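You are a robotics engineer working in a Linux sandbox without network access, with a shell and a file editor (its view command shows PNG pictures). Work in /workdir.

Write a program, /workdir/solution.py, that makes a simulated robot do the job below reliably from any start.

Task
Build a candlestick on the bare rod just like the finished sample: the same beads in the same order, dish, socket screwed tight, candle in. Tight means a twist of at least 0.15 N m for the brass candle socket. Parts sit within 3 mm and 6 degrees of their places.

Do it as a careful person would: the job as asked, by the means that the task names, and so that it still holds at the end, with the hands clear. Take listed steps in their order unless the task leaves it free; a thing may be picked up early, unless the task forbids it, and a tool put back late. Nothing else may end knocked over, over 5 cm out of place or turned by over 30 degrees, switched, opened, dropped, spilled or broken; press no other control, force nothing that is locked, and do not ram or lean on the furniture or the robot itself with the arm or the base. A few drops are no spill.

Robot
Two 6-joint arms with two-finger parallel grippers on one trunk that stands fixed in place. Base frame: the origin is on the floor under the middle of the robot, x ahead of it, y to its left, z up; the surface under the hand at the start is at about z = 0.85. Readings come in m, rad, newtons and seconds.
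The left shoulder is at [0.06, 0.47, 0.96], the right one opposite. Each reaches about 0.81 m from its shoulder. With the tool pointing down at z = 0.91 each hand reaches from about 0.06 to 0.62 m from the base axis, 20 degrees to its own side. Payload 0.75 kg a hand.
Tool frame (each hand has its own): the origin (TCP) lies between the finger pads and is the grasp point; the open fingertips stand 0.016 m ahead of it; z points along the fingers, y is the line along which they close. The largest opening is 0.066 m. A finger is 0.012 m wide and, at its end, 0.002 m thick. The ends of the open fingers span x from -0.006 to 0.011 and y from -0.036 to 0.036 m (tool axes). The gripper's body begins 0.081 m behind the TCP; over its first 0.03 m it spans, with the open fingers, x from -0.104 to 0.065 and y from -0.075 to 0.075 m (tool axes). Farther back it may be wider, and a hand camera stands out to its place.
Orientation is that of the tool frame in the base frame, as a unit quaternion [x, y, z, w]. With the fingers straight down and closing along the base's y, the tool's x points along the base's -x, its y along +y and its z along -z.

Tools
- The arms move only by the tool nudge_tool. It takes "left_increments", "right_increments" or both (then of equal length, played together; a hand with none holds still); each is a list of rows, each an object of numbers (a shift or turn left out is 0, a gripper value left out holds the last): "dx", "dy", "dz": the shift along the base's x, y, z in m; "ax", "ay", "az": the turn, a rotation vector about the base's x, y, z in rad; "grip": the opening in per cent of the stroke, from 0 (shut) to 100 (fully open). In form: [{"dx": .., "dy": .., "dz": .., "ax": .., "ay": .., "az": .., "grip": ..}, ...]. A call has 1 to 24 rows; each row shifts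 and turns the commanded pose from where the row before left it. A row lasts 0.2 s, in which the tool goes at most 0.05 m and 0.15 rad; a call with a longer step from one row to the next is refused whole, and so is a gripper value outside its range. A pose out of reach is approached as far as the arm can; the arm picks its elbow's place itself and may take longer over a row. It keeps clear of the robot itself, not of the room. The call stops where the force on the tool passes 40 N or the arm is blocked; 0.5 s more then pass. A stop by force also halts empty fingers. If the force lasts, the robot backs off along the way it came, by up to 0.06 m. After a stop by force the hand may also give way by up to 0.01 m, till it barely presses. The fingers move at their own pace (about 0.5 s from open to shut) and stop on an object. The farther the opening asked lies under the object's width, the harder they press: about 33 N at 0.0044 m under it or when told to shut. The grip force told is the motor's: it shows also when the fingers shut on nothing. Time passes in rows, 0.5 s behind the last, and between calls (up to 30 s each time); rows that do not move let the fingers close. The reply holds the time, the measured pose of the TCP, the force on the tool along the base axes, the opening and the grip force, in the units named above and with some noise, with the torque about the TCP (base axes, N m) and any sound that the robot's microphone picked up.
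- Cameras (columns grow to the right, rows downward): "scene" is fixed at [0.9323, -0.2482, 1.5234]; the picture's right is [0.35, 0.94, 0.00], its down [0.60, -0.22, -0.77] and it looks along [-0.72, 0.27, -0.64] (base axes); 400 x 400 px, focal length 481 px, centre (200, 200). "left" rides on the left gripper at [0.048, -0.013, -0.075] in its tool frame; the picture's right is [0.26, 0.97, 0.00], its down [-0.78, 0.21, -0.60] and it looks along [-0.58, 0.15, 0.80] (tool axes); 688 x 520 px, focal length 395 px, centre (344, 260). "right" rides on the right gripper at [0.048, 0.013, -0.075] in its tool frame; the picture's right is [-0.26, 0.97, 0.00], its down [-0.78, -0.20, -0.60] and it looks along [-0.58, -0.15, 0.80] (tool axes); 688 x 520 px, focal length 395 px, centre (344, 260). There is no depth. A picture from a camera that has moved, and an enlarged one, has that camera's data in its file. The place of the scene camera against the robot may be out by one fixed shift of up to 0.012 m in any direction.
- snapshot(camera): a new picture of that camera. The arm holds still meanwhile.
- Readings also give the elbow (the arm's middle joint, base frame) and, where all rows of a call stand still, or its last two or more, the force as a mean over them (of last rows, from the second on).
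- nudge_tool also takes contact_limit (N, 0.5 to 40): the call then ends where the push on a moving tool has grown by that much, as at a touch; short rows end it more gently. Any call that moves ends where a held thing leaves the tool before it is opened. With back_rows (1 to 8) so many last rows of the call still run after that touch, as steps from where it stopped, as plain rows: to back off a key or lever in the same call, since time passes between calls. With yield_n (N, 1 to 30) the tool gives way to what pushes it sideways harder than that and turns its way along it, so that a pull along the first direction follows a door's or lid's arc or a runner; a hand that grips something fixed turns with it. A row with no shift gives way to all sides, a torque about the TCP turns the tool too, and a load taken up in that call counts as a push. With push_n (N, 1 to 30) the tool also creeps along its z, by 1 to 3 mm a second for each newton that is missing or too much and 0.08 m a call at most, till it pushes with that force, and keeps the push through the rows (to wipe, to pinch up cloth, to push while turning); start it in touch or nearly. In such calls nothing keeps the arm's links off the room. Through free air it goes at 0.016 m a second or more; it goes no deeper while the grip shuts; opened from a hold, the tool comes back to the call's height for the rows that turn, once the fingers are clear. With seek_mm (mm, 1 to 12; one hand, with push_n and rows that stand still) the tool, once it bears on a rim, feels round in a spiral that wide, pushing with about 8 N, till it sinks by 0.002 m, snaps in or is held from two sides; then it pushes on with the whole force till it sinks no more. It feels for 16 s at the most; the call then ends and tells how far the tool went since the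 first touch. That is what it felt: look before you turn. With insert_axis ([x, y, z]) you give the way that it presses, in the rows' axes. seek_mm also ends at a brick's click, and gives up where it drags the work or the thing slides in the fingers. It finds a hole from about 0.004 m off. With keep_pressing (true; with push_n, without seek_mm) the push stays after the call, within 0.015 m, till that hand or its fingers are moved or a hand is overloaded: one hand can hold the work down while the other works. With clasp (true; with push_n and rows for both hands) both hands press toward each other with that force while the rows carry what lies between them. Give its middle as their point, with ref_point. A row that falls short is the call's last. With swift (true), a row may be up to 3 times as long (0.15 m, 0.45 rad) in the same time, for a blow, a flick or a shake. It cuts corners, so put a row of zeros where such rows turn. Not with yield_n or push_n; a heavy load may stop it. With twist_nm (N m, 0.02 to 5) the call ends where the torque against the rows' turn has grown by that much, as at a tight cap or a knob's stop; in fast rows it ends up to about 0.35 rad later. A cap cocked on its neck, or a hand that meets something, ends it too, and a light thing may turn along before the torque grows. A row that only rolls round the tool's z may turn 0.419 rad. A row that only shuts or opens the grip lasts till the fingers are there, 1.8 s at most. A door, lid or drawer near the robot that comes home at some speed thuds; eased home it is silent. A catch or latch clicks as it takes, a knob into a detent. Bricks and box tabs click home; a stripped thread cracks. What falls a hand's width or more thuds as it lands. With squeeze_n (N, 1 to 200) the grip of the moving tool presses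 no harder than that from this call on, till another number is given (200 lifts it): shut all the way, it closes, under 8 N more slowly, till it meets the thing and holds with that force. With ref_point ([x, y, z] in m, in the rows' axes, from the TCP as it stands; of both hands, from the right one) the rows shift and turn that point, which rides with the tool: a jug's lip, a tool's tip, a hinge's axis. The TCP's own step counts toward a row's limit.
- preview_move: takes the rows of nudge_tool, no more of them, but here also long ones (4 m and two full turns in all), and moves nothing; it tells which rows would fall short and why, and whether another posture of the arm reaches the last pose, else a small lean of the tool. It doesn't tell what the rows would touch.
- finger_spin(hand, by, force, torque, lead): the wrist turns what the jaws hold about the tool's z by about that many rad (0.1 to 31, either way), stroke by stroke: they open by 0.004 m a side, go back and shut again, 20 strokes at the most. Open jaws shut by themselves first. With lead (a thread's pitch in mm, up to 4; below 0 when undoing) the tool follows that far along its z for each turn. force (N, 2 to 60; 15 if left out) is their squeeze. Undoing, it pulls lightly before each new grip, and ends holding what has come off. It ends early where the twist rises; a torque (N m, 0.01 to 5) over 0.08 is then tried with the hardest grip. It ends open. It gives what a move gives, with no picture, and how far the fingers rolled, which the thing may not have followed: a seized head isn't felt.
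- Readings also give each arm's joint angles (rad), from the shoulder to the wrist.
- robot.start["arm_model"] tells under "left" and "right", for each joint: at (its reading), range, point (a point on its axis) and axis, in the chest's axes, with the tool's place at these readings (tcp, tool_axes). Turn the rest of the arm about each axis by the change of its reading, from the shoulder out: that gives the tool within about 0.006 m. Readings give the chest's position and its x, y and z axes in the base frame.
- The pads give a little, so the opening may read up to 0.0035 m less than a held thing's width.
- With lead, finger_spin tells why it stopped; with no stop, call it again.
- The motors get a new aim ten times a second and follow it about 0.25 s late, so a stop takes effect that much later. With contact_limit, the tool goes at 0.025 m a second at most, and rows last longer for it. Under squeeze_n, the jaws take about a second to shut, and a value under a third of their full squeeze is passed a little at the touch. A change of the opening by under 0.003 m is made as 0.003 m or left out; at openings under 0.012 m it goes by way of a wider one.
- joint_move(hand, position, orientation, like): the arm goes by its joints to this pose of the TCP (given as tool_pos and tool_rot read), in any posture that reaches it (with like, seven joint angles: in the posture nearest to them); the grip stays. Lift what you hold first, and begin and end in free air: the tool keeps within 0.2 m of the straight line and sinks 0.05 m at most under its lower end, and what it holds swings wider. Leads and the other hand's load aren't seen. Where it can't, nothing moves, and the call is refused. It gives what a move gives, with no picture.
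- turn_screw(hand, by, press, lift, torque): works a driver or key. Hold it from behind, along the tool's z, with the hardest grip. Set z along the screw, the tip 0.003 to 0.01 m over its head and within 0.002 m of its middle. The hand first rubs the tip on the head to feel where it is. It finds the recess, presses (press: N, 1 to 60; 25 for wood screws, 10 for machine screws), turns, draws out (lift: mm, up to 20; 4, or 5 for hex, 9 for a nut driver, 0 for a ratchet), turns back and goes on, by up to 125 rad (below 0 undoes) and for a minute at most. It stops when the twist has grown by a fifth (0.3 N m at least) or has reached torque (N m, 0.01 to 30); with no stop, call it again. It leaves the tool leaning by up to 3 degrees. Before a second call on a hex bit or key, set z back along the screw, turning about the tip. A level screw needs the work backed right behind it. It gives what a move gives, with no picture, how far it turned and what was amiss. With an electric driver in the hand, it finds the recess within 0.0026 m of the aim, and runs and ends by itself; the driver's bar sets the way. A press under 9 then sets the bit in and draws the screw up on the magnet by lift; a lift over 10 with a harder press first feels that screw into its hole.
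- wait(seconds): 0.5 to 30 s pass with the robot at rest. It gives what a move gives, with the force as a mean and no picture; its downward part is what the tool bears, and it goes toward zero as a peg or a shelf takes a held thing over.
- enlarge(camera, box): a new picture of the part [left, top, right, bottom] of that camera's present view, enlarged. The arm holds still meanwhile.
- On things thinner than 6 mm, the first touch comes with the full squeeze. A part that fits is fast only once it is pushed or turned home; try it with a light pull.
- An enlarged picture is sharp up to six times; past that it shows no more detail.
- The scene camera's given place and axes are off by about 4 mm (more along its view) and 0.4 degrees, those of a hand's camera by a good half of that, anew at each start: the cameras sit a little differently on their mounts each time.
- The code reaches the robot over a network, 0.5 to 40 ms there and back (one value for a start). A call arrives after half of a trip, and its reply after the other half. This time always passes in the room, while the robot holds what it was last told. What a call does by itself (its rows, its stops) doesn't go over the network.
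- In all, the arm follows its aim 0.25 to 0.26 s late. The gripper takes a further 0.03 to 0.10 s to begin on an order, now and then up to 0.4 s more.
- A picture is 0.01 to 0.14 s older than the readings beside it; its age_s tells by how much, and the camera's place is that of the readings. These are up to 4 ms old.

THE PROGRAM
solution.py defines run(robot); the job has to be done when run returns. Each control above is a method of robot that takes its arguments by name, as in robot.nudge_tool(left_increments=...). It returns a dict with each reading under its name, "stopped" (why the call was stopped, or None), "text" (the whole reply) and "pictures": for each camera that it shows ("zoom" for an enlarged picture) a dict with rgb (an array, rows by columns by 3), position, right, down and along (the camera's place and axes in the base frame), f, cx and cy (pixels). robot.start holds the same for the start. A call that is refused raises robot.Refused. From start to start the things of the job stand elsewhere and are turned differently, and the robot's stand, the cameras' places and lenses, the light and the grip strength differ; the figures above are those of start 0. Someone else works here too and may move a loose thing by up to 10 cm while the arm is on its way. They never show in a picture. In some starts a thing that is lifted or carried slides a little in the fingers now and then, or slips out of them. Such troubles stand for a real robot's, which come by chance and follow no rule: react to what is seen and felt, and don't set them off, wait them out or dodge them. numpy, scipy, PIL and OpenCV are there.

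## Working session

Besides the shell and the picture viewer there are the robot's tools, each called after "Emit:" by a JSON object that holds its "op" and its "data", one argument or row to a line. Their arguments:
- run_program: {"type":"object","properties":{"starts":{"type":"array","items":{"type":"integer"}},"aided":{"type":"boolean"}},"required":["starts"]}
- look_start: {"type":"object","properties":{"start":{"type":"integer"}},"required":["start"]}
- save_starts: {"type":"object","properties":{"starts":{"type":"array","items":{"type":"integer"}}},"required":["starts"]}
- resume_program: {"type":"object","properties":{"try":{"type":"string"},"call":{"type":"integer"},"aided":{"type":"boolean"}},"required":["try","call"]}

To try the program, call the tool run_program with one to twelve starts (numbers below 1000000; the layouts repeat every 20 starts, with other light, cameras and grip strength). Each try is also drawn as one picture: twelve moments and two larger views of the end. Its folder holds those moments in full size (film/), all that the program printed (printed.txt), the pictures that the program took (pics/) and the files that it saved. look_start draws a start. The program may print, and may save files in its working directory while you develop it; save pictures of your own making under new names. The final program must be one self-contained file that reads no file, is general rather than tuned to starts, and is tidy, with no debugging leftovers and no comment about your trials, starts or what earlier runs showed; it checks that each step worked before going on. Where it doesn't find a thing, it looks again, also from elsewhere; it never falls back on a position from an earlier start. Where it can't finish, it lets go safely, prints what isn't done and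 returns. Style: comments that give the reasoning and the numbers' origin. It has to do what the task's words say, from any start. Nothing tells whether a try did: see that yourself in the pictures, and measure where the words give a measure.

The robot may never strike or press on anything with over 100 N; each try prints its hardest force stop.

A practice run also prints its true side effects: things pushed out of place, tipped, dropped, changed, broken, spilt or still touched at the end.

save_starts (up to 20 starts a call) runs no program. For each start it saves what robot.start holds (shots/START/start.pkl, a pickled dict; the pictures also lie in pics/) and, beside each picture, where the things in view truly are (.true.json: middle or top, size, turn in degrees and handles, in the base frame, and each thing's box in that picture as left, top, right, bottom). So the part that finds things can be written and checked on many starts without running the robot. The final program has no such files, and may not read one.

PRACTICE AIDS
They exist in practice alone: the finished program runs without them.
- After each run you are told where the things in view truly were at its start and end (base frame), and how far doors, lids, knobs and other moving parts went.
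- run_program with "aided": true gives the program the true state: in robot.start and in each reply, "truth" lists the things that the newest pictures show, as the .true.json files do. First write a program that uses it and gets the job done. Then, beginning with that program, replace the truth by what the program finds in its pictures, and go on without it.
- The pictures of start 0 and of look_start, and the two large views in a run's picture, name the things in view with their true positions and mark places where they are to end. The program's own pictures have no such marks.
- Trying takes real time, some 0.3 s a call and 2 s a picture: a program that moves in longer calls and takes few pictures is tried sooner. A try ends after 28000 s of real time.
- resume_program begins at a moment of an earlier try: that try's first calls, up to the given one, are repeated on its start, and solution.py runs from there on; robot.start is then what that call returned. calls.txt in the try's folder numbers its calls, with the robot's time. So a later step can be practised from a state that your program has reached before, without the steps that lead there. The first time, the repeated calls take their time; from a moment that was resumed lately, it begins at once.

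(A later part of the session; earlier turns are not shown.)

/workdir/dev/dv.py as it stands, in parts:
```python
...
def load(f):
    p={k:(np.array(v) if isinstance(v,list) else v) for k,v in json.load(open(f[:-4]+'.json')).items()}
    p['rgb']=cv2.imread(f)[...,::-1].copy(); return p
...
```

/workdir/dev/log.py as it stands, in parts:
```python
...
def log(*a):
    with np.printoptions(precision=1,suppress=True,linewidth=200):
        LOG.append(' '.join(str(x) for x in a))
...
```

Emit:
{"op": "run_program", "data": {
  "starts": [6,8,17,19],
  "aided": true
}}

```text
start 6: the program ran to its end; ended at 925 s after 747 calls; force stops 0; side effects: none; picture: runs/021_start6/film.png
truly, at the start (base frame, m): candlestick foot middle [0.445, 0.08, 0.939], turned -90.0 degrees; teal cone bead middle [0.427, -0.1, 0.86], turned 12.0 degrees; yellow ball bead middle [0.359, 0.053, 0.863], turned -134.0 degrees; purple ring bead middle [0.376, 0.204, 0.857], turned -1.0 degrees; pink drum bead middle [0.407, 0.274, 0.861], turned -7.0 degrees; black disc bead middle [0.397, -0.026, 0.856], turned -91.0 degrees; orange spindle bead middle [0.448, 0.189, 0.86], turned -75.0 degrees; green ball bead middle [0.544, -0.25, 0.863], turned -71.0 degrees; grey drip dish middle [0.534, 0.193, 0.855], turned -89.0 degrees; cream candle middle [0.398, -0.217, 0.89], turned 15.0 degrees; brass candle socket middle [0.428, -0.162, 0.865], turned 29.0 degrees; blue ball bead middle [0.456, -0.03, 0.863], turned -90.0 degrees; finished sample candlestick middle [0.509, 0.31, 0.98], turned -77.0 degrees; candle block middle [0.538, -0.12, 0.862], turned -90.0 degrees; red ring bead middle [0.552, 0.08, 0.857], turned -90.0 degrees; clean paper cup middle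 [0.64, 0.145, 0.892], turned -125.0 degrees
truly, at the end (base frame, m): candlestick foot middle [0.434, 0.108, 0.939], turned -166.0 degrees; teal cone bead middle [0.434, 0.108, 0.884], turned -53.0 degrees; yellow ball bead middle [0.434, 0.109, 0.907], turned 141.0 degrees; purple ring bead middle [0.434, 0.108, 0.927], turned -109.0 degrees; pink drum bead middle [0.434, 0.108, 0.945], turned -126.0 degrees; black disc bead middle [0.435, 0.108, 0.962], turned 176.0 degrees; orange spindle bead middle [0.435, 0.108, 0.978], turned 163.0 degrees; green ball bead middle [0.435, 0.108, 1.001], turned -155.0 degrees; grey drip dish middle [0.435, 0.108, 1.018], turned -160.0 degrees; cream candle middle [0.398, -0.217, 0.89], turned 15.0 degrees; brass candle socket middle [0.434, 0.108, 1.033], turned -72.0 degrees; red ring bead middle [0.552, 0.08, 0.857], turned -90.0 degrees; blue ball bead middle [0.456, -0.03, 0.863], turned -90.0 degrees; finished sample candlestick middle [0.509, 0.31, 0.98], turned -77.0 degrees; clean paper cup middle [0.64, 0.145, 0.892], turned -125.0 degrees; clean paper cup middle [0.65, 0.05, 0.892], turned -80.0 degrees
truly, parts that move: scale tare button slides from 0 (shut) to 2 (open) mm: -0 at the start, -0 to -0 on the way, -0 at the end
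EXC

start 8: the program ran to its end; ended at 1007 s after 822 calls; force stops 0; side effects: none; picture: runs/021_start8/film.png
truly, at the start (base frame, m): candlestick foot middle [0.405, -0.032, 0.939], turned -95.0 degrees; teal cone bead middle [0.327, -0.287, 0.86], turned -30.0 degrees; yellow ball bead middle [0.317, 0.106, 0.863], turned -129.0 degrees; purple ring bead middle [0.474, -0.134, 0.857], turned -86.0 degrees; pink drum bead middle [0.318, 0.187, 0.861], turned -104.0 degrees; black disc bead middle [0.303, 0.014, 0.856], turned 1.0 degrees; orange spindle bead middle [0.406, 0.079, 0.86], turned -94.0 degrees; green ball bead middle [0.39, -0.384, 0.863], turned 0.0 degrees; grey drip dish middle [0.487, 0.076, 0.855], turned -82.0 degrees; cream candle middle [0.335, -0.168, 0.89], turned -72.0 degrees; brass candle socket middle [0.371, -0.222, 0.865], turned -99.0 degrees; finished sample candlestick middle [0.443, 0.188, 0.98], turned -83.0 degrees; blue ball bead middle [0.406, -0.13, 0.863], turned -90.0 degrees; red ring bead middle [0.502, -0.02, 0.857], turned -90.0 degrees; candle block middle [0.488, -0.22, 0.862], turned -90.0 degrees; clean paper cup middle [0.59, 0.235, 0.892], turned -95.0 degrees
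truly, at the end (base frame, m): candlestick foot middle [0.387, -0.024, 0.939], turned 158.0 degrees; teal cone bead middle [0.387, -0.025, 0.884], turned -145.0 degrees; yellow ball bead middle [0.388, -0.025, 0.907], turned 130.0 degrees; purple ring bead middle [0.388, -0.025, 0.927], turned 130.0 degrees; pink drum bead middle [0.387, -0.025, 0.945], turned 100.0 degrees; black disc bead middle [0.387, -0.025, 0.962], turned -135.0 degrees; orange spindle bead middle [0.387, -0.025, 0.978], turned 116.0 degrees; green ball bead middle [0.387, -0.025, 1.001], turned -115.0 degrees; grey drip dish middle [0.387, -0.025, 1.018], turned -45.0 degrees; cream candle middle [0.335, -0.168, 0.89], turned -72.0 degrees; brass candle socket middle [0.387, -0.024, 1.033], turned 88.0 degrees; blue ball bead middle [0.406, -0.13, 0.863], turned -90.0 degrees; red ring bead middle [0.502, -0.02, 0.857], turned -90.0 degrees; candle block middle [0.488, -0.22, 0.862], turned -90.0 degrees; clean paper cup middle [0.6, -0.05, 0.892], turned -80.0 degrees; finished sample candlestick middle [0.443, 0.188, 0.98], turned -83.0 degrees
truly, parts that move: scale tare button slides from 0 (shut) to 2 (open) mm: -0 at the start, -0 to -0 on the way, -0 at the end
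EXC

start 17: the program ran to its end; ended at 1133 s after 918 calls; force stops 0; side effects: none; picture: runs/021_start17/film.png
truly, at the start (base frame, m): candlestick foot middle [0.376, 0.094, 0.939], turned 89.0 degrees; teal cone bead middle [0.358, -0.105, 0.86], turned -67.0 degrees; yellow ball bead middle [0.317, 0.211, 0.863], turned -112.0 degrees; purple ring bead middle [0.509, -0.022, 0.857], turned -74.0 degrees; pink drum bead middle [0.306, 0.324, 0.861], turned 164.0 degrees; black disc bead middle [0.332, -0.03, 0.856], turned -95.0 degrees; orange spindle bead middle [0.406, 0.194, 0.86], turned -94.0 degrees; green ball bead middle [0.343, -0.216, 0.863], turned 17.0 degrees; grey drip dish middle [0.485, 0.174, 0.855], turned -91.0 degrees; cream candle middle [0.515, -0.215, 0.89], turned 115.0 degrees; brass candle socket middle [0.429, -0.182, 0.865], turned -13.0 degrees; blue ball bead middle [0.406, -0.03, 0.863], turned -90.0 degrees; candle block middle [0.488, -0.12, 0.862], turned -90.0 degrees; finished sample candlestick middle [0.464, 0.295, 0.98], turned -81.0 degrees; red ring bead middle [0.502, 0.08, 0.857], turned -90.0 degrees; clean paper cup middle [0.6, 0.05, 0.892], turned -80.0 degrees
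truly, at the end (base frame, m): candlestick foot middle [0.366, 0.116, 0.939], turned -36.0 degrees; teal cone bead middle [0.366, 0.116, 0.884], turned -161.0 degrees; yellow ball bead middle [0.367, 0.116, 0.907], turned 100.0 degrees; purple ring bead middle [0.367, 0.116, 0.927], turned -157.0 degrees; pink drum bead middle [0.367, 0.116, 0.945], turned -40.0 degrees; black disc bead middle [0.367, 0.116, 0.962], turned 119.0 degrees; orange spindle bead middle [0.367, 0.116, 0.978], turned 132.0 degrees; green ball bead middle [0.367, 0.116, 1.001], turned -117.0 degrees; grey drip dish middle [0.367, 0.116, 1.018], turned 171.0 degrees; cream candle middle [0.515, -0.215, 0.89], turned 115.0 degrees; brass candle socket middle [0.366, 0.116, 1.033], turned -134.0 degrees; finished sample candlestick middle [0.464, 0.295, 0.98], turned -81.0 degrees; red ring bead middle [0.502, 0.08, 0.857], turned -90.0 degrees; blue ball bead middle [0.406, -0.03, 0.863], turned -90.0 degrees; clean paper cup middle [0.59, 0.145, 0.892], turned -125.0 degrees; clean paper cup middle [0.6, 0.05, 0.892], turned -80.0 degrees
truly, parts that move: scale tare button slides from 0 (shut) to 2 (open) mm: -0 at the start, -0 to -0 on the way, -0 at the end
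EXC

start 19: the program ran to its end; ended at 952 s after 749 calls; force stops 0; side effects: none; picture: runs/021_start19/film.png
truly, at the start (base frame, m): candlestick foot middle [0.348, -0.032, 0.939], turned -92.0 degrees; teal cone bead middle [0.276, -0.201, 0.86], turned 87.0 degrees; yellow ball bead middle [0.258, -0.059, 0.863], turned 117.0 degrees; purple ring bead middle [0.455, -0.107, 0.857], turned -76.0 degrees; pink drum bead middle [0.285, 0.213, 0.861], turned 118.0 degrees; black disc bead middle [0.288, -0.13, 0.856], turned -90.0 degrees; orange spindle bead middle [0.308, 0.079, 0.86], turned 11.0 degrees; green ball bead middle [0.449, -0.302, 0.863], turned 57.0 degrees; grey drip dish middle [0.407, 0.075, 0.855], turned -83.0 degrees; cream candle middle [0.38, -0.21, 0.896], turned -120.0 degrees; brass candle socket middle [0.345, -0.381, 0.865], turned -85.0 degrees; blue ball bead middle [0.356, -0.13, 0.863], turned -90.0 degrees; candle block middle [0.38, -0.21, 0.862], turned -120.0 degrees; finished sample candlestick middle [0.415, 0.209, 0.98], turned -69.0 degrees; red ring bead middle [0.452, -0.02, 0.857], turned -90.0 degrees; clean paper cup middle [0.54, 0.045, 0.892], turned -125.0 degrees
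truly, at the end (base frame, m): candlestick foot middle [0.319, -0.017, 0.939], turned 85.0 degrees; teal cone bead middle [0.319, -0.016, 0.884], turned -151.0 degrees; yellow ball bead middle [0.319, -0.016, 0.907], turned -83.0 degrees; purple ring bead middle [0.319, -0.017, 0.927], turned 117.0 degrees; pink drum bead middle [0.319, -0.017, 0.945], turned -119.0 degrees; black disc bead middle [0.319, -0.017, 0.962], turned 61.0 degrees; orange spindle bead middle [0.319, -0.017, 0.978], turned -146.0 degrees; green ball bead middle [0.319, -0.017, 1.001], turned -130.0 degrees; grey drip dish middle [0.319, -0.016, 1.018], turned -125.0 degrees; cream candle middle [0.38, -0.21, 0.896], turned -120.0 degrees; brass candle socket middle [0.319, -0.017, 1.033], turned 94.0 degrees; blue ball bead middle [0.356, -0.13, 0.863], turned -90.0 degrees; red ring bead middle [0.452, -0.02, 0.857], turned -90.0 degrees; candle block middle [0.38, -0.21, 0.862], turned -120.0 degrees; clean paper cup middle [0.55, -0.05, 0.892], turned -80.0 degrees; clean paper cup middle [0.54, 0.045, 0.892], turned -125.0 degrees
truly, parts that move: scale tare button slides from 0 (shut) to 2 (open) mm: -0 at the start, -0 to -0 on the way, -0 at the end
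EXC
```

```bash
cd /workdir; for d in $(ls -d runs/* | tail -4); do echo == $d; grep -E "SETBACK|DONE|real|Error|GiveUp|relay|no way|^screw" $d/log.txt | tr '\n' ';' | cut -c1-1200; echo; done
```

```text
== runs/021_start17
DONE teal 99 127.7;DONE yellow 132 167.9;DONE purple 170 214.5;DONE pink 203 255.6;DONE black 238 296.7;DONE orange 273 337.0;DONE green 311 385.5;SETBACK dish it isn't where it was 317;DONE dish 347 431.3;DONE socket 379 474.4;screw left tilt 0.00 1.4000000000000001 -1.4000000000000001;SETBACK screw the socket doesn't get tight 902;screw left tilt 0.00 1.4000000000000001 -1.4000000000000001;SETBACK screw the socket isn't where it was 910;screw left tilt 0.00 1.4000000000000001 -1.4000000000000001;SETBACK screw the socket isn't where it was 918;    raise GiveUp(str(setback));<run_path>.GiveUp: the socket isn't where it was;real 1629 s cpu 22;

== runs/021_start19
DONE teal 99 128.4;DONE yellow 136 177.7;DONE purple 173 225.6;DONE pink 206 269.5;DONE black 251 319.8;DONE orange 286 367.6;DONE green 321 409.7;DONE dish 350 447.1;DONE socket 386 494.1;screw right tilt 0.30 1.3 -1.3;SETBACK screw the socket isn't where it was 733;screw right tilt 0.15 1.4000000000000001 -1.4000000000000001;SETBACK screw the socket isn't where it was 741;screw right tilt 0.15 1.4000000000000001 -1.4000000000000001;SETBACK screw the socket isn't where it was 749;    raise GiveUp(str(setback));<run_path>.GiveUp: the socket isn't where it was;real 1219 s cpu 20;

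== runs/021_start6
DONE teal 96 128.3;DONE yellow 126 162.5;DONE purple 157 200.6;DONE pink 193 244.4;DONE black 231 287.6;DONE orange 260 324.3;DONE green 299 372.8;DONE dish 330 414.4;DONE socket 368 464.5;screw left tilt 0.60 1.3 -1.3;SETBACK screw the socket isn't where it was 730;screw left tilt 0.15 1.3 -1.3;SETBACK screw the socket isn't where it was 739;screw left tilt 0.15 1.3 -1.3;SETBACK screw the socket isn't where it was 747;    raise GiveUp(str(setback));<run_path>.GiveUp: the socket isn't where it was;real 1272 s cpu 21;

== runs/021_start8
DONE teal 102 134.6;SETBACK yellow it isn't where it was 107;DONE yellow 152 190.5;DONE purple 197 243.4;DONE pink 234 291.2;SETBACK black it has slipped out 254;DONE black 300 365.7;DONE orange 331 403.4;DONE green 369 450.4;DONE dish 402 494.1;DONE socket 439 542.8;screw right tilt 0.45 1.1 -1.1;SETBACK screw the socket isn't where it was 807;screw right tilt 0.45 1.1 -1.1;SETBACK screw the socket isn't where it was 815;screw right tilt 0.45 1.1 -1.1;SETBACK screw the socket isn't where it was 822;    raise GiveUp(str(setback));<run_path>.GiveUp: the socket isn't where it was;real 1376 s cpu 22;
```

```bash
cd /workdir; for s in 17 8; do echo == $s; sed -n '/^screw/,$p' runs/021_start$s/log.txt | grep -E "dry|twist|bears|SETB" | cut -c1-130 | head -48; done; for s in 6 19; do echo == $s; sed -n '/^screw/,$p' runs/021_start$s/log.txt | grep -E "dry|twist|bears|SETB" | cut -c1-130 | sed -n '1,4p;12,32p'; done
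```

```text
== 17
  dry [-1.2  3.   1.4  0.8 -0.2  2.6  0.6  0.8  2.4  2. ]
  twist [11.2 -0.   2.6  3.2  1.2  1.4  4.4  2.2  2.6  5. ]
  twist [ 7.2  3.  -0.4  6.2  2.2  0.4  2.4 -0.8  3.6  4. ]
  twist [ 1.2 -3.  -0.4  4.2  2.2 -0.6  6.4  0.2 -2.4 -1. ]
  twist [ 2.2 -1.   1.6  1.2  2.2  2.4  4.4  4.2 -1.4  0. ]
  twist [ 4.2  2.   3.6  1.2  4.2 -2.6  3.4 -1.8 -1.4  0. ]
  twist [ 2.2  3.  -2.4  2.2  3.2  2.4  3.4  1.2  1.6 -3. ]
  twist [ 6.2 -3.  -1.4  1.2  2.2 -3.6  2.4  1.2  2.6 -1. ]
  twist [ 6.2 -0.   1.6  1.2 -0.8  0.4  2.4  3.2 -0.4  3. ]
  twist [ 6.2 -4.   0.6  0.2  2.2  1.4 -0.6 -1.8 -5.4  6. ]
  twist [ 1.2  2.   2.6 -2.8 -1.8 -1.6  5.4 -0.8  1.6  2. ]
  twist [ 3.2 -2.   0.6 -1.8  0.2 -3.6 -0.6 -1.8 -3.4  0. ]
  twist [ 5.2  1.   0.6  4.2  5.2 -2.6  2.4 -1.8  0.6 -1. ]
  twist [ 8.2 -3.  -1.4  4.2  2.2 -1.6  1.4  3.2  3.6  0. ]
  twist [ 4.2 -0.   0.6  2.2  4.2  2.4  2.4  5.2  2.6  1. ]
  twist [ 6.2 -2.   4.6  7.2  3.2  3.4  1.4  1.2  0.6  4. ]
  twist [ 4.2  4.   1.6  6.2  0.2 -0.6 -1.6  1.2  4.6 -2. ]
  twist [-1.8 -1.   0.6  0.2  0.2  3.4  2.4 -0.8  0.6  0. ]
  twist [ 2.2 -1.   5.6  2.2  3.2 -1.6  1.4  5.2  3.6  7. ]
  bears 0.064 [-0.3 -0.7  1. ] Fz 6 T 0.08 w 26.7 [0.368, 0.114, 1.033] 19.0 0 291.0
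  bears 0.052 [-1.9 -0.4  0.8] Fz 2 T 0.05 w 26.7 [0.366, 0.115, 1.033] 17.0 0 278.0
  bears 0.084 [ 0.9 -0.5  0.1] Fz 7 T 0.05 w 26.7 [0.368, 0.116, 1.033] 13.0 0 275.0
  bears 0.039 [-0.5  0.7 -0.2] Fz 0 T 0.02 w 26.6 [0.367, 0.117, 1.033] 7.0 0 270.0
  bears 0.047 [ 0.4 -0.5 -0.4] Fz 3 T 0.00 w 26.7 [0.368, 0.117, 1.033] 3.0 0 267.0
  bears 0.069 [-0.4  1.1 -0.9] Fz 3 T 0.04 w 26.7 [0.369, 0.118, 1.033] -7.0 0 264.0
  bears 0.051 [ 3.9  0.7 -1.2] Fz 2 T 0.07 w 26.7 [0.373, 0.118, 1.033] -20.0 0 263.0
  bears 0.030 [-3.5 -1.8 -1.1] Fz -0 T 0.02 w 26.7 [0.367, 0.115, 1.033] -36.0 0 262.0
  twist [11.2 11.  20.6 25.2 24.2 27.4 32.4 31.2 31.6 20. ]
SETBACK screw the socket doesn't get tight 902
SETBACK screw the socket isn't where it was 910
SETBACK screw the socket isn't where it was 918
== 8
  dry [ 6.8  5.8  3.2  0.4 -0.2  3.8  7.   5.4]
  twist [ 5.2 -1.8  3.8  2.6  8.2  6.2  3.   8.6]
  twist [4.2 1.2 0.8 1.6 7.2 4.2 6.  5.6]
  twist [2.2 3.2 4.8 0.6 9.2 6.2 0.  2.6]
  twist [1.2 2.2 4.8 2.6 4.2 6.2 3.  8.6]
  twist [0.2 4.2 5.8 3.6 8.2 2.2 3.  3.6]
  twist [-0.8  1.2  3.8  7.6  5.2  4.2  4.   4.6]
  twist [3.2 4.2 3.8 4.6 7.2 5.2 0.  5.6]
  twist [4.2 5.2 4.8 6.6 7.2 4.2 5.  6.6]
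  twist [2.2 6.2 1.8 2.6 8.2 5.2 2.  6.6]
  twist [ 2.2  0.2  7.8  5.6  5.2  3.2 -3.  -0.4]
  twist [0.2 2.2 4.8 5.6 5.2 5.2 2.  3.6]
  twist [ 0.2 -0.8 -2.2  4.6  8.2  5.2  1.   2.6]
  twist [3.2 1.2 3.8 4.6 4.2 2.2 2.  2.6]
  twist [0.2 4.2 4.8 1.6 3.2 4.2 2.  1.6]
  twist [4.2 4.2 2.8 5.6 6.2 3.2 3.  1.6]
  twist [4.2 0.2 2.8 3.6 8.2 3.2 1.  0.6]
  twist [ 3.2  1.2  3.8  2.6 10.2 13.2  8.  12.6]
  twist [18.2 21.2 18.8 14.6  8.2  6.2  6.   2.6]
SETBACK screw the socket isn't where it was 807
SETBACK screw the socket isn't where it was 815
SETBACK screw the socket isn't where it was 822
== 6
  dry [4.8 5.4 5.  2.4 1.4 3.2 5.4 7.6 7. ]
  twist [6.2 4.6 4.  1.6 3.6 4.8 2.6 4.4 1. ]
  twist [ 4.2 -2.4  0.   2.6  3.6  4.8  5.6 -2.6  6. ]
  twist [4.2 6.6 6.  2.6 2.6 3.8 3.6 6.4 4. ]
  twist [5.2 3.6 3.  2.6 1.6 3.8 4.6 1.4 1. ]
  twist [5.2 2.6 2.  4.6 3.6 4.8 0.6 1.4 3. ]
  twist [2.2 3.6 6.  5.6 3.6 6.8 3.6 2.4 6. ]
  twist [5.2 2.6 3.  3.6 4.6 4.8 3.6 3.4 9. ]
  bears 0.088 [-0.  -0.2 -0.9] Fz 5 T 0.11 w 26.5 [0.426, 0.1, 1.033] -144.0 0 97.0
  bears 0.058 [ 0.5  0.6 -1. ] Fz 3 T 0.09 w 26.3 [0.427, 0.102, 1.033] -152.0 0 94.0
  twist [12.2 16.6 22.  22.6 17.6 27.8 24.6 10.4  4. ]
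SETBACK screw the socket isn't where it was 730
SETBACK screw the socket isn't where it was 739
SETBACK screw the socket isn't where it was 747
== 19
  dry [5.2 4.4 2.2 2.2 1.8 4.2 4.6 1.2 6.2]
  twist [-0.2  4.6  2.8  0.8  0.2  1.8  2.4  7.8  3.8]
  twist [ 2.8  0.6  4.8  0.8  5.2  4.8  3.4  7.8 -1.2]
  twist [ 0.8  4.6  3.8 -0.2  3.2 -0.2  3.4  9.8  3.8]
  twist [ 1.8  0.6  3.8  1.8  5.2 -1.2 -1.6  7.8 -0.2]
  twist [ 0.8  2.6  0.8  1.8  1.2 -0.2  2.4  8.8  4.8]
  twist [2.8 1.6 6.8 0.8 4.2 3.8 2.4 8.8 4.8]
  twist [ 5.8  3.6  3.8  5.8  4.2 -2.2  2.4  6.8  3.8]
  twist [ 1.8  2.6  0.8  3.8  1.2  5.8 11.4  9.8  2.8]
SETBACK screw the socket isn't where it was 733
SETBACK screw the socket isn't where it was 741
SETBACK screw the socket isn't where it was 749
```

```bash
cd /workdir; for s in 17 8 6 19; do echo == $s; sed -n '/^screw/,$p' runs/021_start$s/log.txt | grep -vE "^ +File|^    |Traceback|^$|During|GiveUp|Setback" | tail -22 | cut -c1-125 | grep -v bears; done; echo; grep -n -B12 -A22 "slipped" runs/021_start8/log.txt | cut -c1-150
```

```text
== 17
  twist [11.2 11.  20.6 25.2 24.2 27.4 32.4 31.2 31.6 20. ]
  end [-3.6 -1.7 -1.1] Fz -0 T -0.01 w 26.7 [0.367, 0.115, 1.033] -36.0 0 262.0
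  socket sup 0.95 seen 1.00 [-2.4  0.6 -0.3] [ 365.1  117.1 1031.9]
SETBACK screw the socket doesn't get tight 902
  stands seen 0.79 sup 0.93 [ 0.1 -0.   0. ]
  stands seen 0.81 sup 0.96 [ 0.4  1.  -0. ]
screw left tilt 0.00 1.4000000000000001 -1.4000000000000001
  socket sup 0.40 seen 1.00 [-2.7  2.9 -0.5] [ 362.4  119.9 1038.3]
SETBACK screw the socket isn't where it was 910
  stands seen 0.79 sup 0.93 [ 0.1 -0.   0. ]
  stands seen 0.81 sup 0.97 [ 0.4  1.  -0. ]
screw left tilt 0.00 1.4000000000000001 -1.4000000000000001
  socket sup 0.38 seen 1.00 [-2.7  2.8 -0.5] [ 362.4  119.9 1038.3]
SETBACK screw the socket isn't where it was 918
real 1629 s cpu 22
== 8
  socket sup 0.79 seen 1.00 [ 0.2  0.4 -0.4] [ 401.6  -34.  1030.1]
  twist [4.2 0.2 2.8 3.6 8.2 3.2 1.  0.6]
  end [-0.3 -0.7  1.3] Fz 8 T 0.06 w 26.5 [0.397, -0.032, 1.034] -107.0 2 51.0
  socket sup 0.80 seen 1.00 [-0.5 -0.  -0. ] [ 401.1  -34.  1030. ]
  twist [ 3.2  1.2  3.8  2.6 10.2 13.2  8.  12.6]
  end [-0.7 -0.5 -2.4] Fz -1 T 0.18 w 26.6 [0.396, -0.032, 1.033] -142.0 0 321.0
  socket sup 0.82 seen 1.00 [-1.7  4.2 -0.5] [ 399.4  -29.8 1029.6]
  twist [18.2 21.2 18.8 14.6  8.2  6.2  6.   2.6]
  end [-0.   0.9 -1.8] Fz -1 T 0.08 w 23.8 [0.387, -0.025, 1.033] 159.0 0 290.0
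  socket sup 0.29 seen 1.00 [-0.5  2.   0.2] [ 398.9  -27.8 1029.8]
SETBACK screw the socket isn't where it was 807
  stands seen 0.78 sup 1.00 [-0.3  0.3  0. ]
  stands seen 0.79 sup 0.61 [ 0.7  0.9 -0. ]
screw right tilt 0.45 1.1 -1.1
  socket sup 0.34 seen 1.00 [ 0.6 -1.  -0.1] [ 400.   -30.8 1038.7]
SETBACK screw the socket isn't where it was 815
  stands seen 0.78 sup 1.00 [-0.3  0.3  0. ]
  stands seen 0.79 sup 0.66 [ 0.4  0.6 -0. ]
screw right tilt 0.45 1.1 -1.1
  socket sup 0.33 seen 1.00 [ 0.8 -1.  -0.1] [ 400.2  -30.9 1038.7]
SETBACK screw the socket isn't where it was 822
real 1376 s cpu 22
== 6
  end [-0.4  1.   0.2] Fz 6 T 0.13 w 26.6 [0.431, 0.095, 1.034] -115.0 1 303.0
  socket sup 0.82 seen 1.00 [-0.8  0.6 -0.1] [ 429.1   91.2 1032.7]
  twist [5.2 2.6 3.  3.6 4.6 4.8 3.6 3.4 9. ]
  end [-0.1  1.1  0.8] Fz 8 T 0.16 w 26.6 [0.43, 0.096, 1.034] -119.0 1 158.0
  socket sup 0.81 seen 1.00 [-2.   2.7 -0.2] [ 427.1   93.9 1032.4]
  twist [12.2 16.6 22.  22.6 17.6 27.8 24.6 10.4  4. ]
  end [ 2.   3.8 -1. ] Fz 0 T 0.11 w 25.0 [0.434, 0.108, 1.033] -167.0 0 94.0
  socket sup 0.21 seen 1.00 [-1.5  3.1  0.4] [ 425.6   97.  1032.8]
SETBACK screw the socket isn't where it was 730
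  stands seen 0.80 sup 0.89 [ 0.1  0.1 -0. ]
  stands seen 0.79 sup 0.44 [-0.5  0.3  0. ]
screw left tilt 0.15 1.3 -1.3
  socket sup 0.37 seen 1.00 [-4.1  2.4 -0.5] [ 430.2  108.8 1038.3]
SETBACK screw the socket isn't where it was 739
  stands seen 0.80 sup 0.90 [ 0.1  0.1 -0. ]
  stands seen 0.80 sup 0.99 [-0.2  0.1  0. ]
screw left tilt 0.15 1.3 -1.3
  socket sup 0.48 seen 1.00 [-2.2  0.7 -0.1] [ 432.2  107.1 1038.7]
SETBACK screw the socket isn't where it was 747
real 1272 s cpu 21
== 19
  socket sup 0.70 seen 1.00 [-0.9 -1.1 -0.3] [ 328.2  -25.6 1032. ]
  twist [2.8 1.6 6.8 0.8 4.2 3.8 2.4 8.8 4.8]
  end [ 0.1 -0.6  1.9] Fz 12 T 0.11 w 26.6 [0.322, -0.025, 1.034] 121.0 1 274.0
  socket sup 0.61 seen 0.92 [-0.2 -0.1 -0.6] [ 327.9  -25.6 1031.3]
  twist [ 5.8  3.6  3.8  5.8  4.2 -2.2  2.4  6.8  3.8]
  end [-0.1  0.1  0.6] Fz 5 T 0.10 w 26.6 [0.321, -0.024, 1.034] 120.0 1 124.0
  socket sup 0.62 seen 0.90 [-0.5 -1.  -0.4] [ 327.5  -26.7 1030.9]
  twist [ 1.8  2.6  0.8  3.8  1.2  5.8 11.4  9.8  2.8]
  end [-2.3  4.3  0.6] Fz 1 T 0.09 w 26.6 [0.318, -0.021, 1.034] 85.0 1 9.0
  socket sup 0.28 seen 1.00 [-0.7 -0.1  0. ] [ 326.7  -26.8 1031. ]
SETBACK screw the socket isn't where it was 733
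  stands seen 0.80 sup 0.92 [ 0.1 -0.1 -0. ]
  stands seen 0.79 sup 0.64 [ 0.  -0.4 -0. ]
screw right tilt 0.15 1.4000000000000001 -1.4000000000000001
  socket sup 0.32 seen 1.00 [-1.6  0.2 -0.1] [ 325.9  -26.5 1038.7]
SETBACK screw the socket isn't where it was 741
  stands seen 0.80 sup 0.93 [ 0.1 -0.2 -0. ]
  stands seen 0.80 sup 0.61 [ 0.  -0.5  0. ]
screw right tilt 0.15 1.4000000000000001 -1.4000000000000001
  socket sup 0.24 seen 1.00 [-2.6  0.3 -0.1] [ 324.9  -26.4 1038.7]
SETBACK screw the socket isn't where it was 749
real 1219 s cpu 20

112-   depth 39 lag 2.6 [-0.7 -0.2  2.9]
113-   depth 56 lag 1.0 [ 1.8 -0.8  2.9]
114-   depth 74 lag -0.1 [ 0.9 -1.6  2.1]
115-   depth 91 lag 0.3 [ 0.  -0.9  3.2]
116-   seated sup 0.96 seen 1.00 inside 0.98 [1.1 0.1 0. ] lean 0.012
117-DONE pink 234 291.2
118-  stands seen 0.78 sup 0.98 [0.  0.2 0. ]
119-  stands seen 0.79 sup 0.92 [-0.1 -0.1 -0. ]
120-pick black left yaw -0.48 tilt 0.60 [302.8  12.9 856. ] [-0.3  0.1  0. ] 2 miss 0.62
121-  stands seen 0.78 sup 1.00 [-0.   0.2  0. ]
122-  stands seen 0.79 sup 0.93 [-0.1 -0.  -0. ]
123-   width 45.7 of 46.8 [ 1.9 -0.9 -0.3]
124:SETBACK black it has slipped out 254
125-   seated sup 0.04 seen 0.73 inside 0.00 [0.1 0.  0.1] lean 0.000
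126-   seated sup 0.17 seen 1.00 inside 0.19 [-0.9  1.4  1.2] lean 0.001
127-  stands seen 0.78 sup 1.00 [-0.   0.3  0. ]
128-  stands seen 0.79 sup 0.93 [-0.1  0.  -0. ]
129-  find black [300.6  13.2 856. ] merit 0.93
130-pick black left yaw -0.49 tilt 0.60 [300.4  13.5 856. ] [-0.2  0.3  0. ] 2 miss 0.62
131-  stands seen 0.78 sup 1.00 [0.  0.2 0. ]
132-  stands seen 0.79 sup 0.93 [-0.1 -0.  -0. ]
133-   width 45.8 of 46.8 [-1.8  0.6 -1.1]
134-   load sup 0.87 [-1.3  0.1  0.9] lean 0.006
135-   part sup 0.87 seen 1.00 top sup 1.00 seen 0.80 [ 0.  -0.2 -0.4] [0.8 0.9 1.1] d [ 2.  -1.  35.4]
136-   part sup 0.93 seen 0.67 top sup 1.00 seen 0.81 [-0.2 -0.5 -0. ] [4.7 2.8 6.4] d [ 2.4 -1.1 34.7]
137-   top [-0.1 -0.  -0.2]
138-   lined up 0.43 [-0.3  0.9  8.4]
139-   enter 0 [ 1.2  0.1 -2.2]
140-   enter 1 [ 0.1 -0.8 -2.8]
141-   enter 2 [ 0.2 -0.9 -4.4]
142-   depth 21 lag -5.0 [ 5.8 -8.2  1.1]
143-   depth 37 lag -0.0 [ 4.9 -9.2  1. ]
144-   depth 54 lag 2.0 [ 2.5 -3.9  3.3]
145-   depth 70 lag 3.0 [ 1.7 -1.9  2.9]
146-   seated sup 0.83 seen 1.00 inside 0.94 [ 0.9 -0.2 -0.4] lean 0.005
```

```bash
cd /workdir; for s in 17 19 6; do echo == $s; sed -n '/^screw/,$p' runs/021_start$s/log.txt | grep -E "^  end" | cut -c6-125 | head -19; done; python3 - <<'E'
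import pickle,numpy as np
L=pickle.load(open('runs/021_start8/log.pkl','rb'))['log']
for d in L[243:256]:
    b=[t for t in d.get('truth',[]) if 'black' in t['name']]
    print(d['n'],d['call'],d['clock'],d['left_gripper_width'],d['left_tool_pos'][2],d['stopped'],b and b[0]['centre'], d['text'][-200:].replace('\n','|') if d['n']==252 else '')
E
```

```text
== 17
 [-1.3 -0.2  0.1] Fz 11 T 0.07 w 26.7 [0.375, 0.095, 1.038] 88.0 0 120.0
 [ 1.4 -1.1  0.1] Fz 6 T 0.06 w 26.7 [0.376, 0.094, 1.038] 85.0 1 322.0
 [-0.2 -0.5 -0.1] Fz 8 T 0.01 w 26.5 [0.374, 0.096, 1.038] 82.0 0 165.0
 [ 0.1 -0.7 -0.6] Fz -5 T 0.02 w 26.7 [0.374, 0.097, 1.037] 62.0 0 24.0
 [0.  1.4 0.7] Fz -9 T 0.02 w 26.8 [0.373, 0.099, 1.04] -16.0 0 301.0
 [2.4 1.3 0.4] Fz -7 T -0.01 w 26.5 [0.373, 0.102, 1.037] -32.0 0 157.0
 [ 0.5  0.5 -0.6] Fz -8 T 0.01 w 26.7 [0.377, 0.102, 1.037] -155.0 1 120.0
 [-0.3  0.9  1. ] Fz 12 T 0.05 w 26.7 [0.376, 0.105, 1.036] -159.0 1 323.0
 [-1.   0.5 -2.2] Fz 0 T 0.08 w 26.5 [0.376, 0.101, 1.036] 102.0 1 262.0
 [-0.4  0.2 -1.6] Fz 3 T 0.04 w 26.7 [0.374, 0.099, 1.035] 50.0 0 154.0
 [-0.8 -0.2  1.1] Fz -5 T 0.02 w 26.6 [0.373, 0.101, 1.041] -76.0 1 120.0
 [-0.1  0.4  0.1] Fz -4 T 0.01 w 26.4 [0.371, 0.102, 1.035] -106.0 0 349.0
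 [0.2 1.  1.1] Fz -10 T 0.02 w 26.7 [0.37, 0.102, 1.038] 152.0 1 290.0
 [ 0.1 -0.3  0.2] Fz 12 T 0.03 w 26.7 [0.372, 0.106, 1.035] 149.0 1 132.0
 [0.4 1.1 0.5] Fz 6 T 0.06 w 26.6 [0.37, 0.107, 1.034] 142.0 1 338.0
 [ 0.9  2.  -0.4] Fz -5 T 0.00 w 26.7 [0.37, 0.111, 1.034] 60.0 0 260.0
 [-0.6 -0.6 -0.6] Fz -1 T 0.02 w 26.6 [0.369, 0.113, 1.033] 27.0 0 132.0
 [-1.2 -0.3 -0.2] Fz 5 T 0.09 w 26.7 [0.369, 0.114, 1.033] 25.0 0 334.0
 [-3.6 -1.7 -1.1] Fz -0 T -0.01 w 26.7 [0.367, 0.115, 1.033] -36.0 0 262.0
== 19
 [-0.4  0.8 -0.1] Fz -0 T 0.10 w 26.6 [0.345, -0.029, 1.039] -94.0 1 136.0
 [-0.5  0.8 -0.6] Fz -6 T 0.05 w 26.6 [0.343, -0.03, 1.039] -109.0 2 0.0
 [ 1.2 -1.2 -0.9] Fz 14 T 0.10 w 26.6 [0.338, -0.031, 1.037] -109.0 0 204.0
 [ 0.4 -1.   0.6] Fz 7 T 0.12 w 26.6 [0.336, -0.03, 1.037] -109.0 1 54.0
 [0.2 1.1 0.1] Fz -12 T 0.04 w 26.6 [0.336, -0.028, 1.042] 139.0 1 23.0
 [-0.9  1.6 -0.4] Fz -2 T 0.09 w 26.6 [0.334, -0.025, 1.038] 139.0 2 233.0
 [-1.1 -0.2 -0.6] Fz 0 T 0.06 w 26.6 [0.334, -0.027, 1.037] 137.0 1 85.0
 [-1.9  0.1  0.3] Fz 0 T 0.08 w 26.6 [0.33, -0.027, 1.037] 135.0 2 294.0
 [-1.1  0.6 -1.1] Fz -0 T 0.10 w 26.6 [0.331, -0.027, 1.036] 131.0 1 148.0
 [ 1.8 -2.2  0.1] Fz 9 T 0.09 w 26.6 [0.329, -0.028, 1.035] 130.0 0 358.0
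 [-1.5  0.5 -0.7] Fz -0 T 0.06 w 26.6 [0.326, -0.025, 1.034] 123.0 0 213.0
 [-0.3 -0.1 -0.1] Fz 0 T 0.11 w 26.6 [0.322, -0.023, 1.035] 121.0 1 65.0
 [ 0.1 -0.6  1.9] Fz 12 T 0.11 w 26.6 [0.322, -0.025, 1.034] 121.0 1 274.0
 [-0.1  0.1  0.6] Fz 5 T 0.10 w 26.6 [0.321, -0.024, 1.034] 120.0 1 124.0
 [-2.3  4.3  0.6] Fz 1 T 0.09 w 26.6 [0.318, -0.021, 1.034] 85.0 1 9.0
== 6
 [-1.8 -0.9  0.3] Fz 7 T 0.08 w 26.6 [0.445, 0.082, 1.039] -92.0 1 270.0
 [ 0.4  0.7 -0.3] Fz -0 T 0.13 w 26.6 [0.446, 0.085, 1.039] -94.0 2 123.0
 [-1.6  0.2  0.6] Fz 8 T 0.11 w 26.6 [0.444, 0.085, 1.038] -96.0 1 336.0
 [-0.7  1.2  1.2] Fz 9 T 0.07 w 26.6 [0.442, 0.086, 1.038] -98.0 1 188.0
 [-1.   1.   0.4] Fz 3 T 0.12 w 26.6 [0.44, 0.088, 1.037] -100.0 1 40.0
 [-1.   0.4  0.4] Fz 5 T 0.07 w 26.6 [0.439, 0.088, 1.037] -102.0 1 252.0
 [0.4 0.3 0. ] Fz 1 T 0.08 w 26.6 [0.439, 0.09, 1.037] -103.0 1 103.0
 [-1.8  0.   0.5] Fz 9 T 0.11 w 26.6 [0.437, 0.09, 1.036] -105.0 1 316.0
 [-0.9  0.6  1.2] Fz 8 T 0.12 w 26.6 [0.436, 0.092, 1.036] -108.0 1 171.0
 [ 0.7  2.3 -0. ] Fz 0 T 0.09 w 26.6 [0.436, 0.093, 1.036] -110.0 2 24.0
 [-1.8  0.1  0.6] Fz 10 T 0.08 w 26.6 [0.432, 0.093, 1.035] -112.0 1 237.0
 [-1.1  1.3  0.7] Fz 4 T 0.10 w 26.6 [0.431, 0.094, 1.034] -114.0 1 90.0
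 [-0.4  1.   0.2] Fz 6 T 0.13 w 26.6 [0.431, 0.095, 1.034] -115.0 1 303.0
 [-0.1  1.1  0.8] Fz 8 T 0.16 w 26.6 [0.43, 0.096, 1.034] -119.0 1 158.0
 [ 2.   3.8 -1. ] Fz 0 T 0.11 w 25.0 [0.434, 0.108, 1.033] -167.0 0 94.0
244 nudge_tool 303.0 0.066 0.876 None [0.303, 0.014, 0.856] 
245 nudge_tool 304.1 0.066 0.8774 None [0.303, 0.014, 0.856] 
246 nudge_tool 305.0 0.066 0.8738 None [0.303, 0.014, 0.856] 
247 nudge_tool 305.9 0.066 0.8722 None [0.303, 0.014, 0.856] 
248 nudge_tool 306.9 0.066 0.8718 None [0.303, 0.014, 0.856] 
249 nudge_tool 308.6 0.0457 0.8719 None [0.303, 0.014, 0.856] 
250 wait 309.6 0.0457 0.8719 None [0.303, 0.013, 0.856] 
251 nudge_tool 311.6 0.024 0.91 stopped in row 5 (left hand): the held thing left the tool; the commanded pose is now the measured one [0.3, 0.015, 0.856] 
252 nudge_tool 315.6 0.0 1.075 None [0.3, 0.015, 0.856] |right_elbow: [-0.0281, -0.515, 1.2501]|left joints allow a turn about the tool's z of: [2.967, -2.967]|chest position: [0.0, 0.0, 0.96]|chest axes: [[1.0, 0.0, 0.0], [0.0, 1.0, 0.0], [0.0, 0.0, 1.0]]
253 nudge_tool 316.5 0.0 1.0693 None [0.3, 0.015, 0.856] 
254 nudge_tool 317.6 0.0 1.0708 None [0.3, 0.015, 0.856] 
255 wait 318.7 0.0 1.071 None [0.3, 0.015, 0.856] 
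256 nudge_tool 319.6 0.04 1.0708 None [0.3, 0.015, 0.856] 
```

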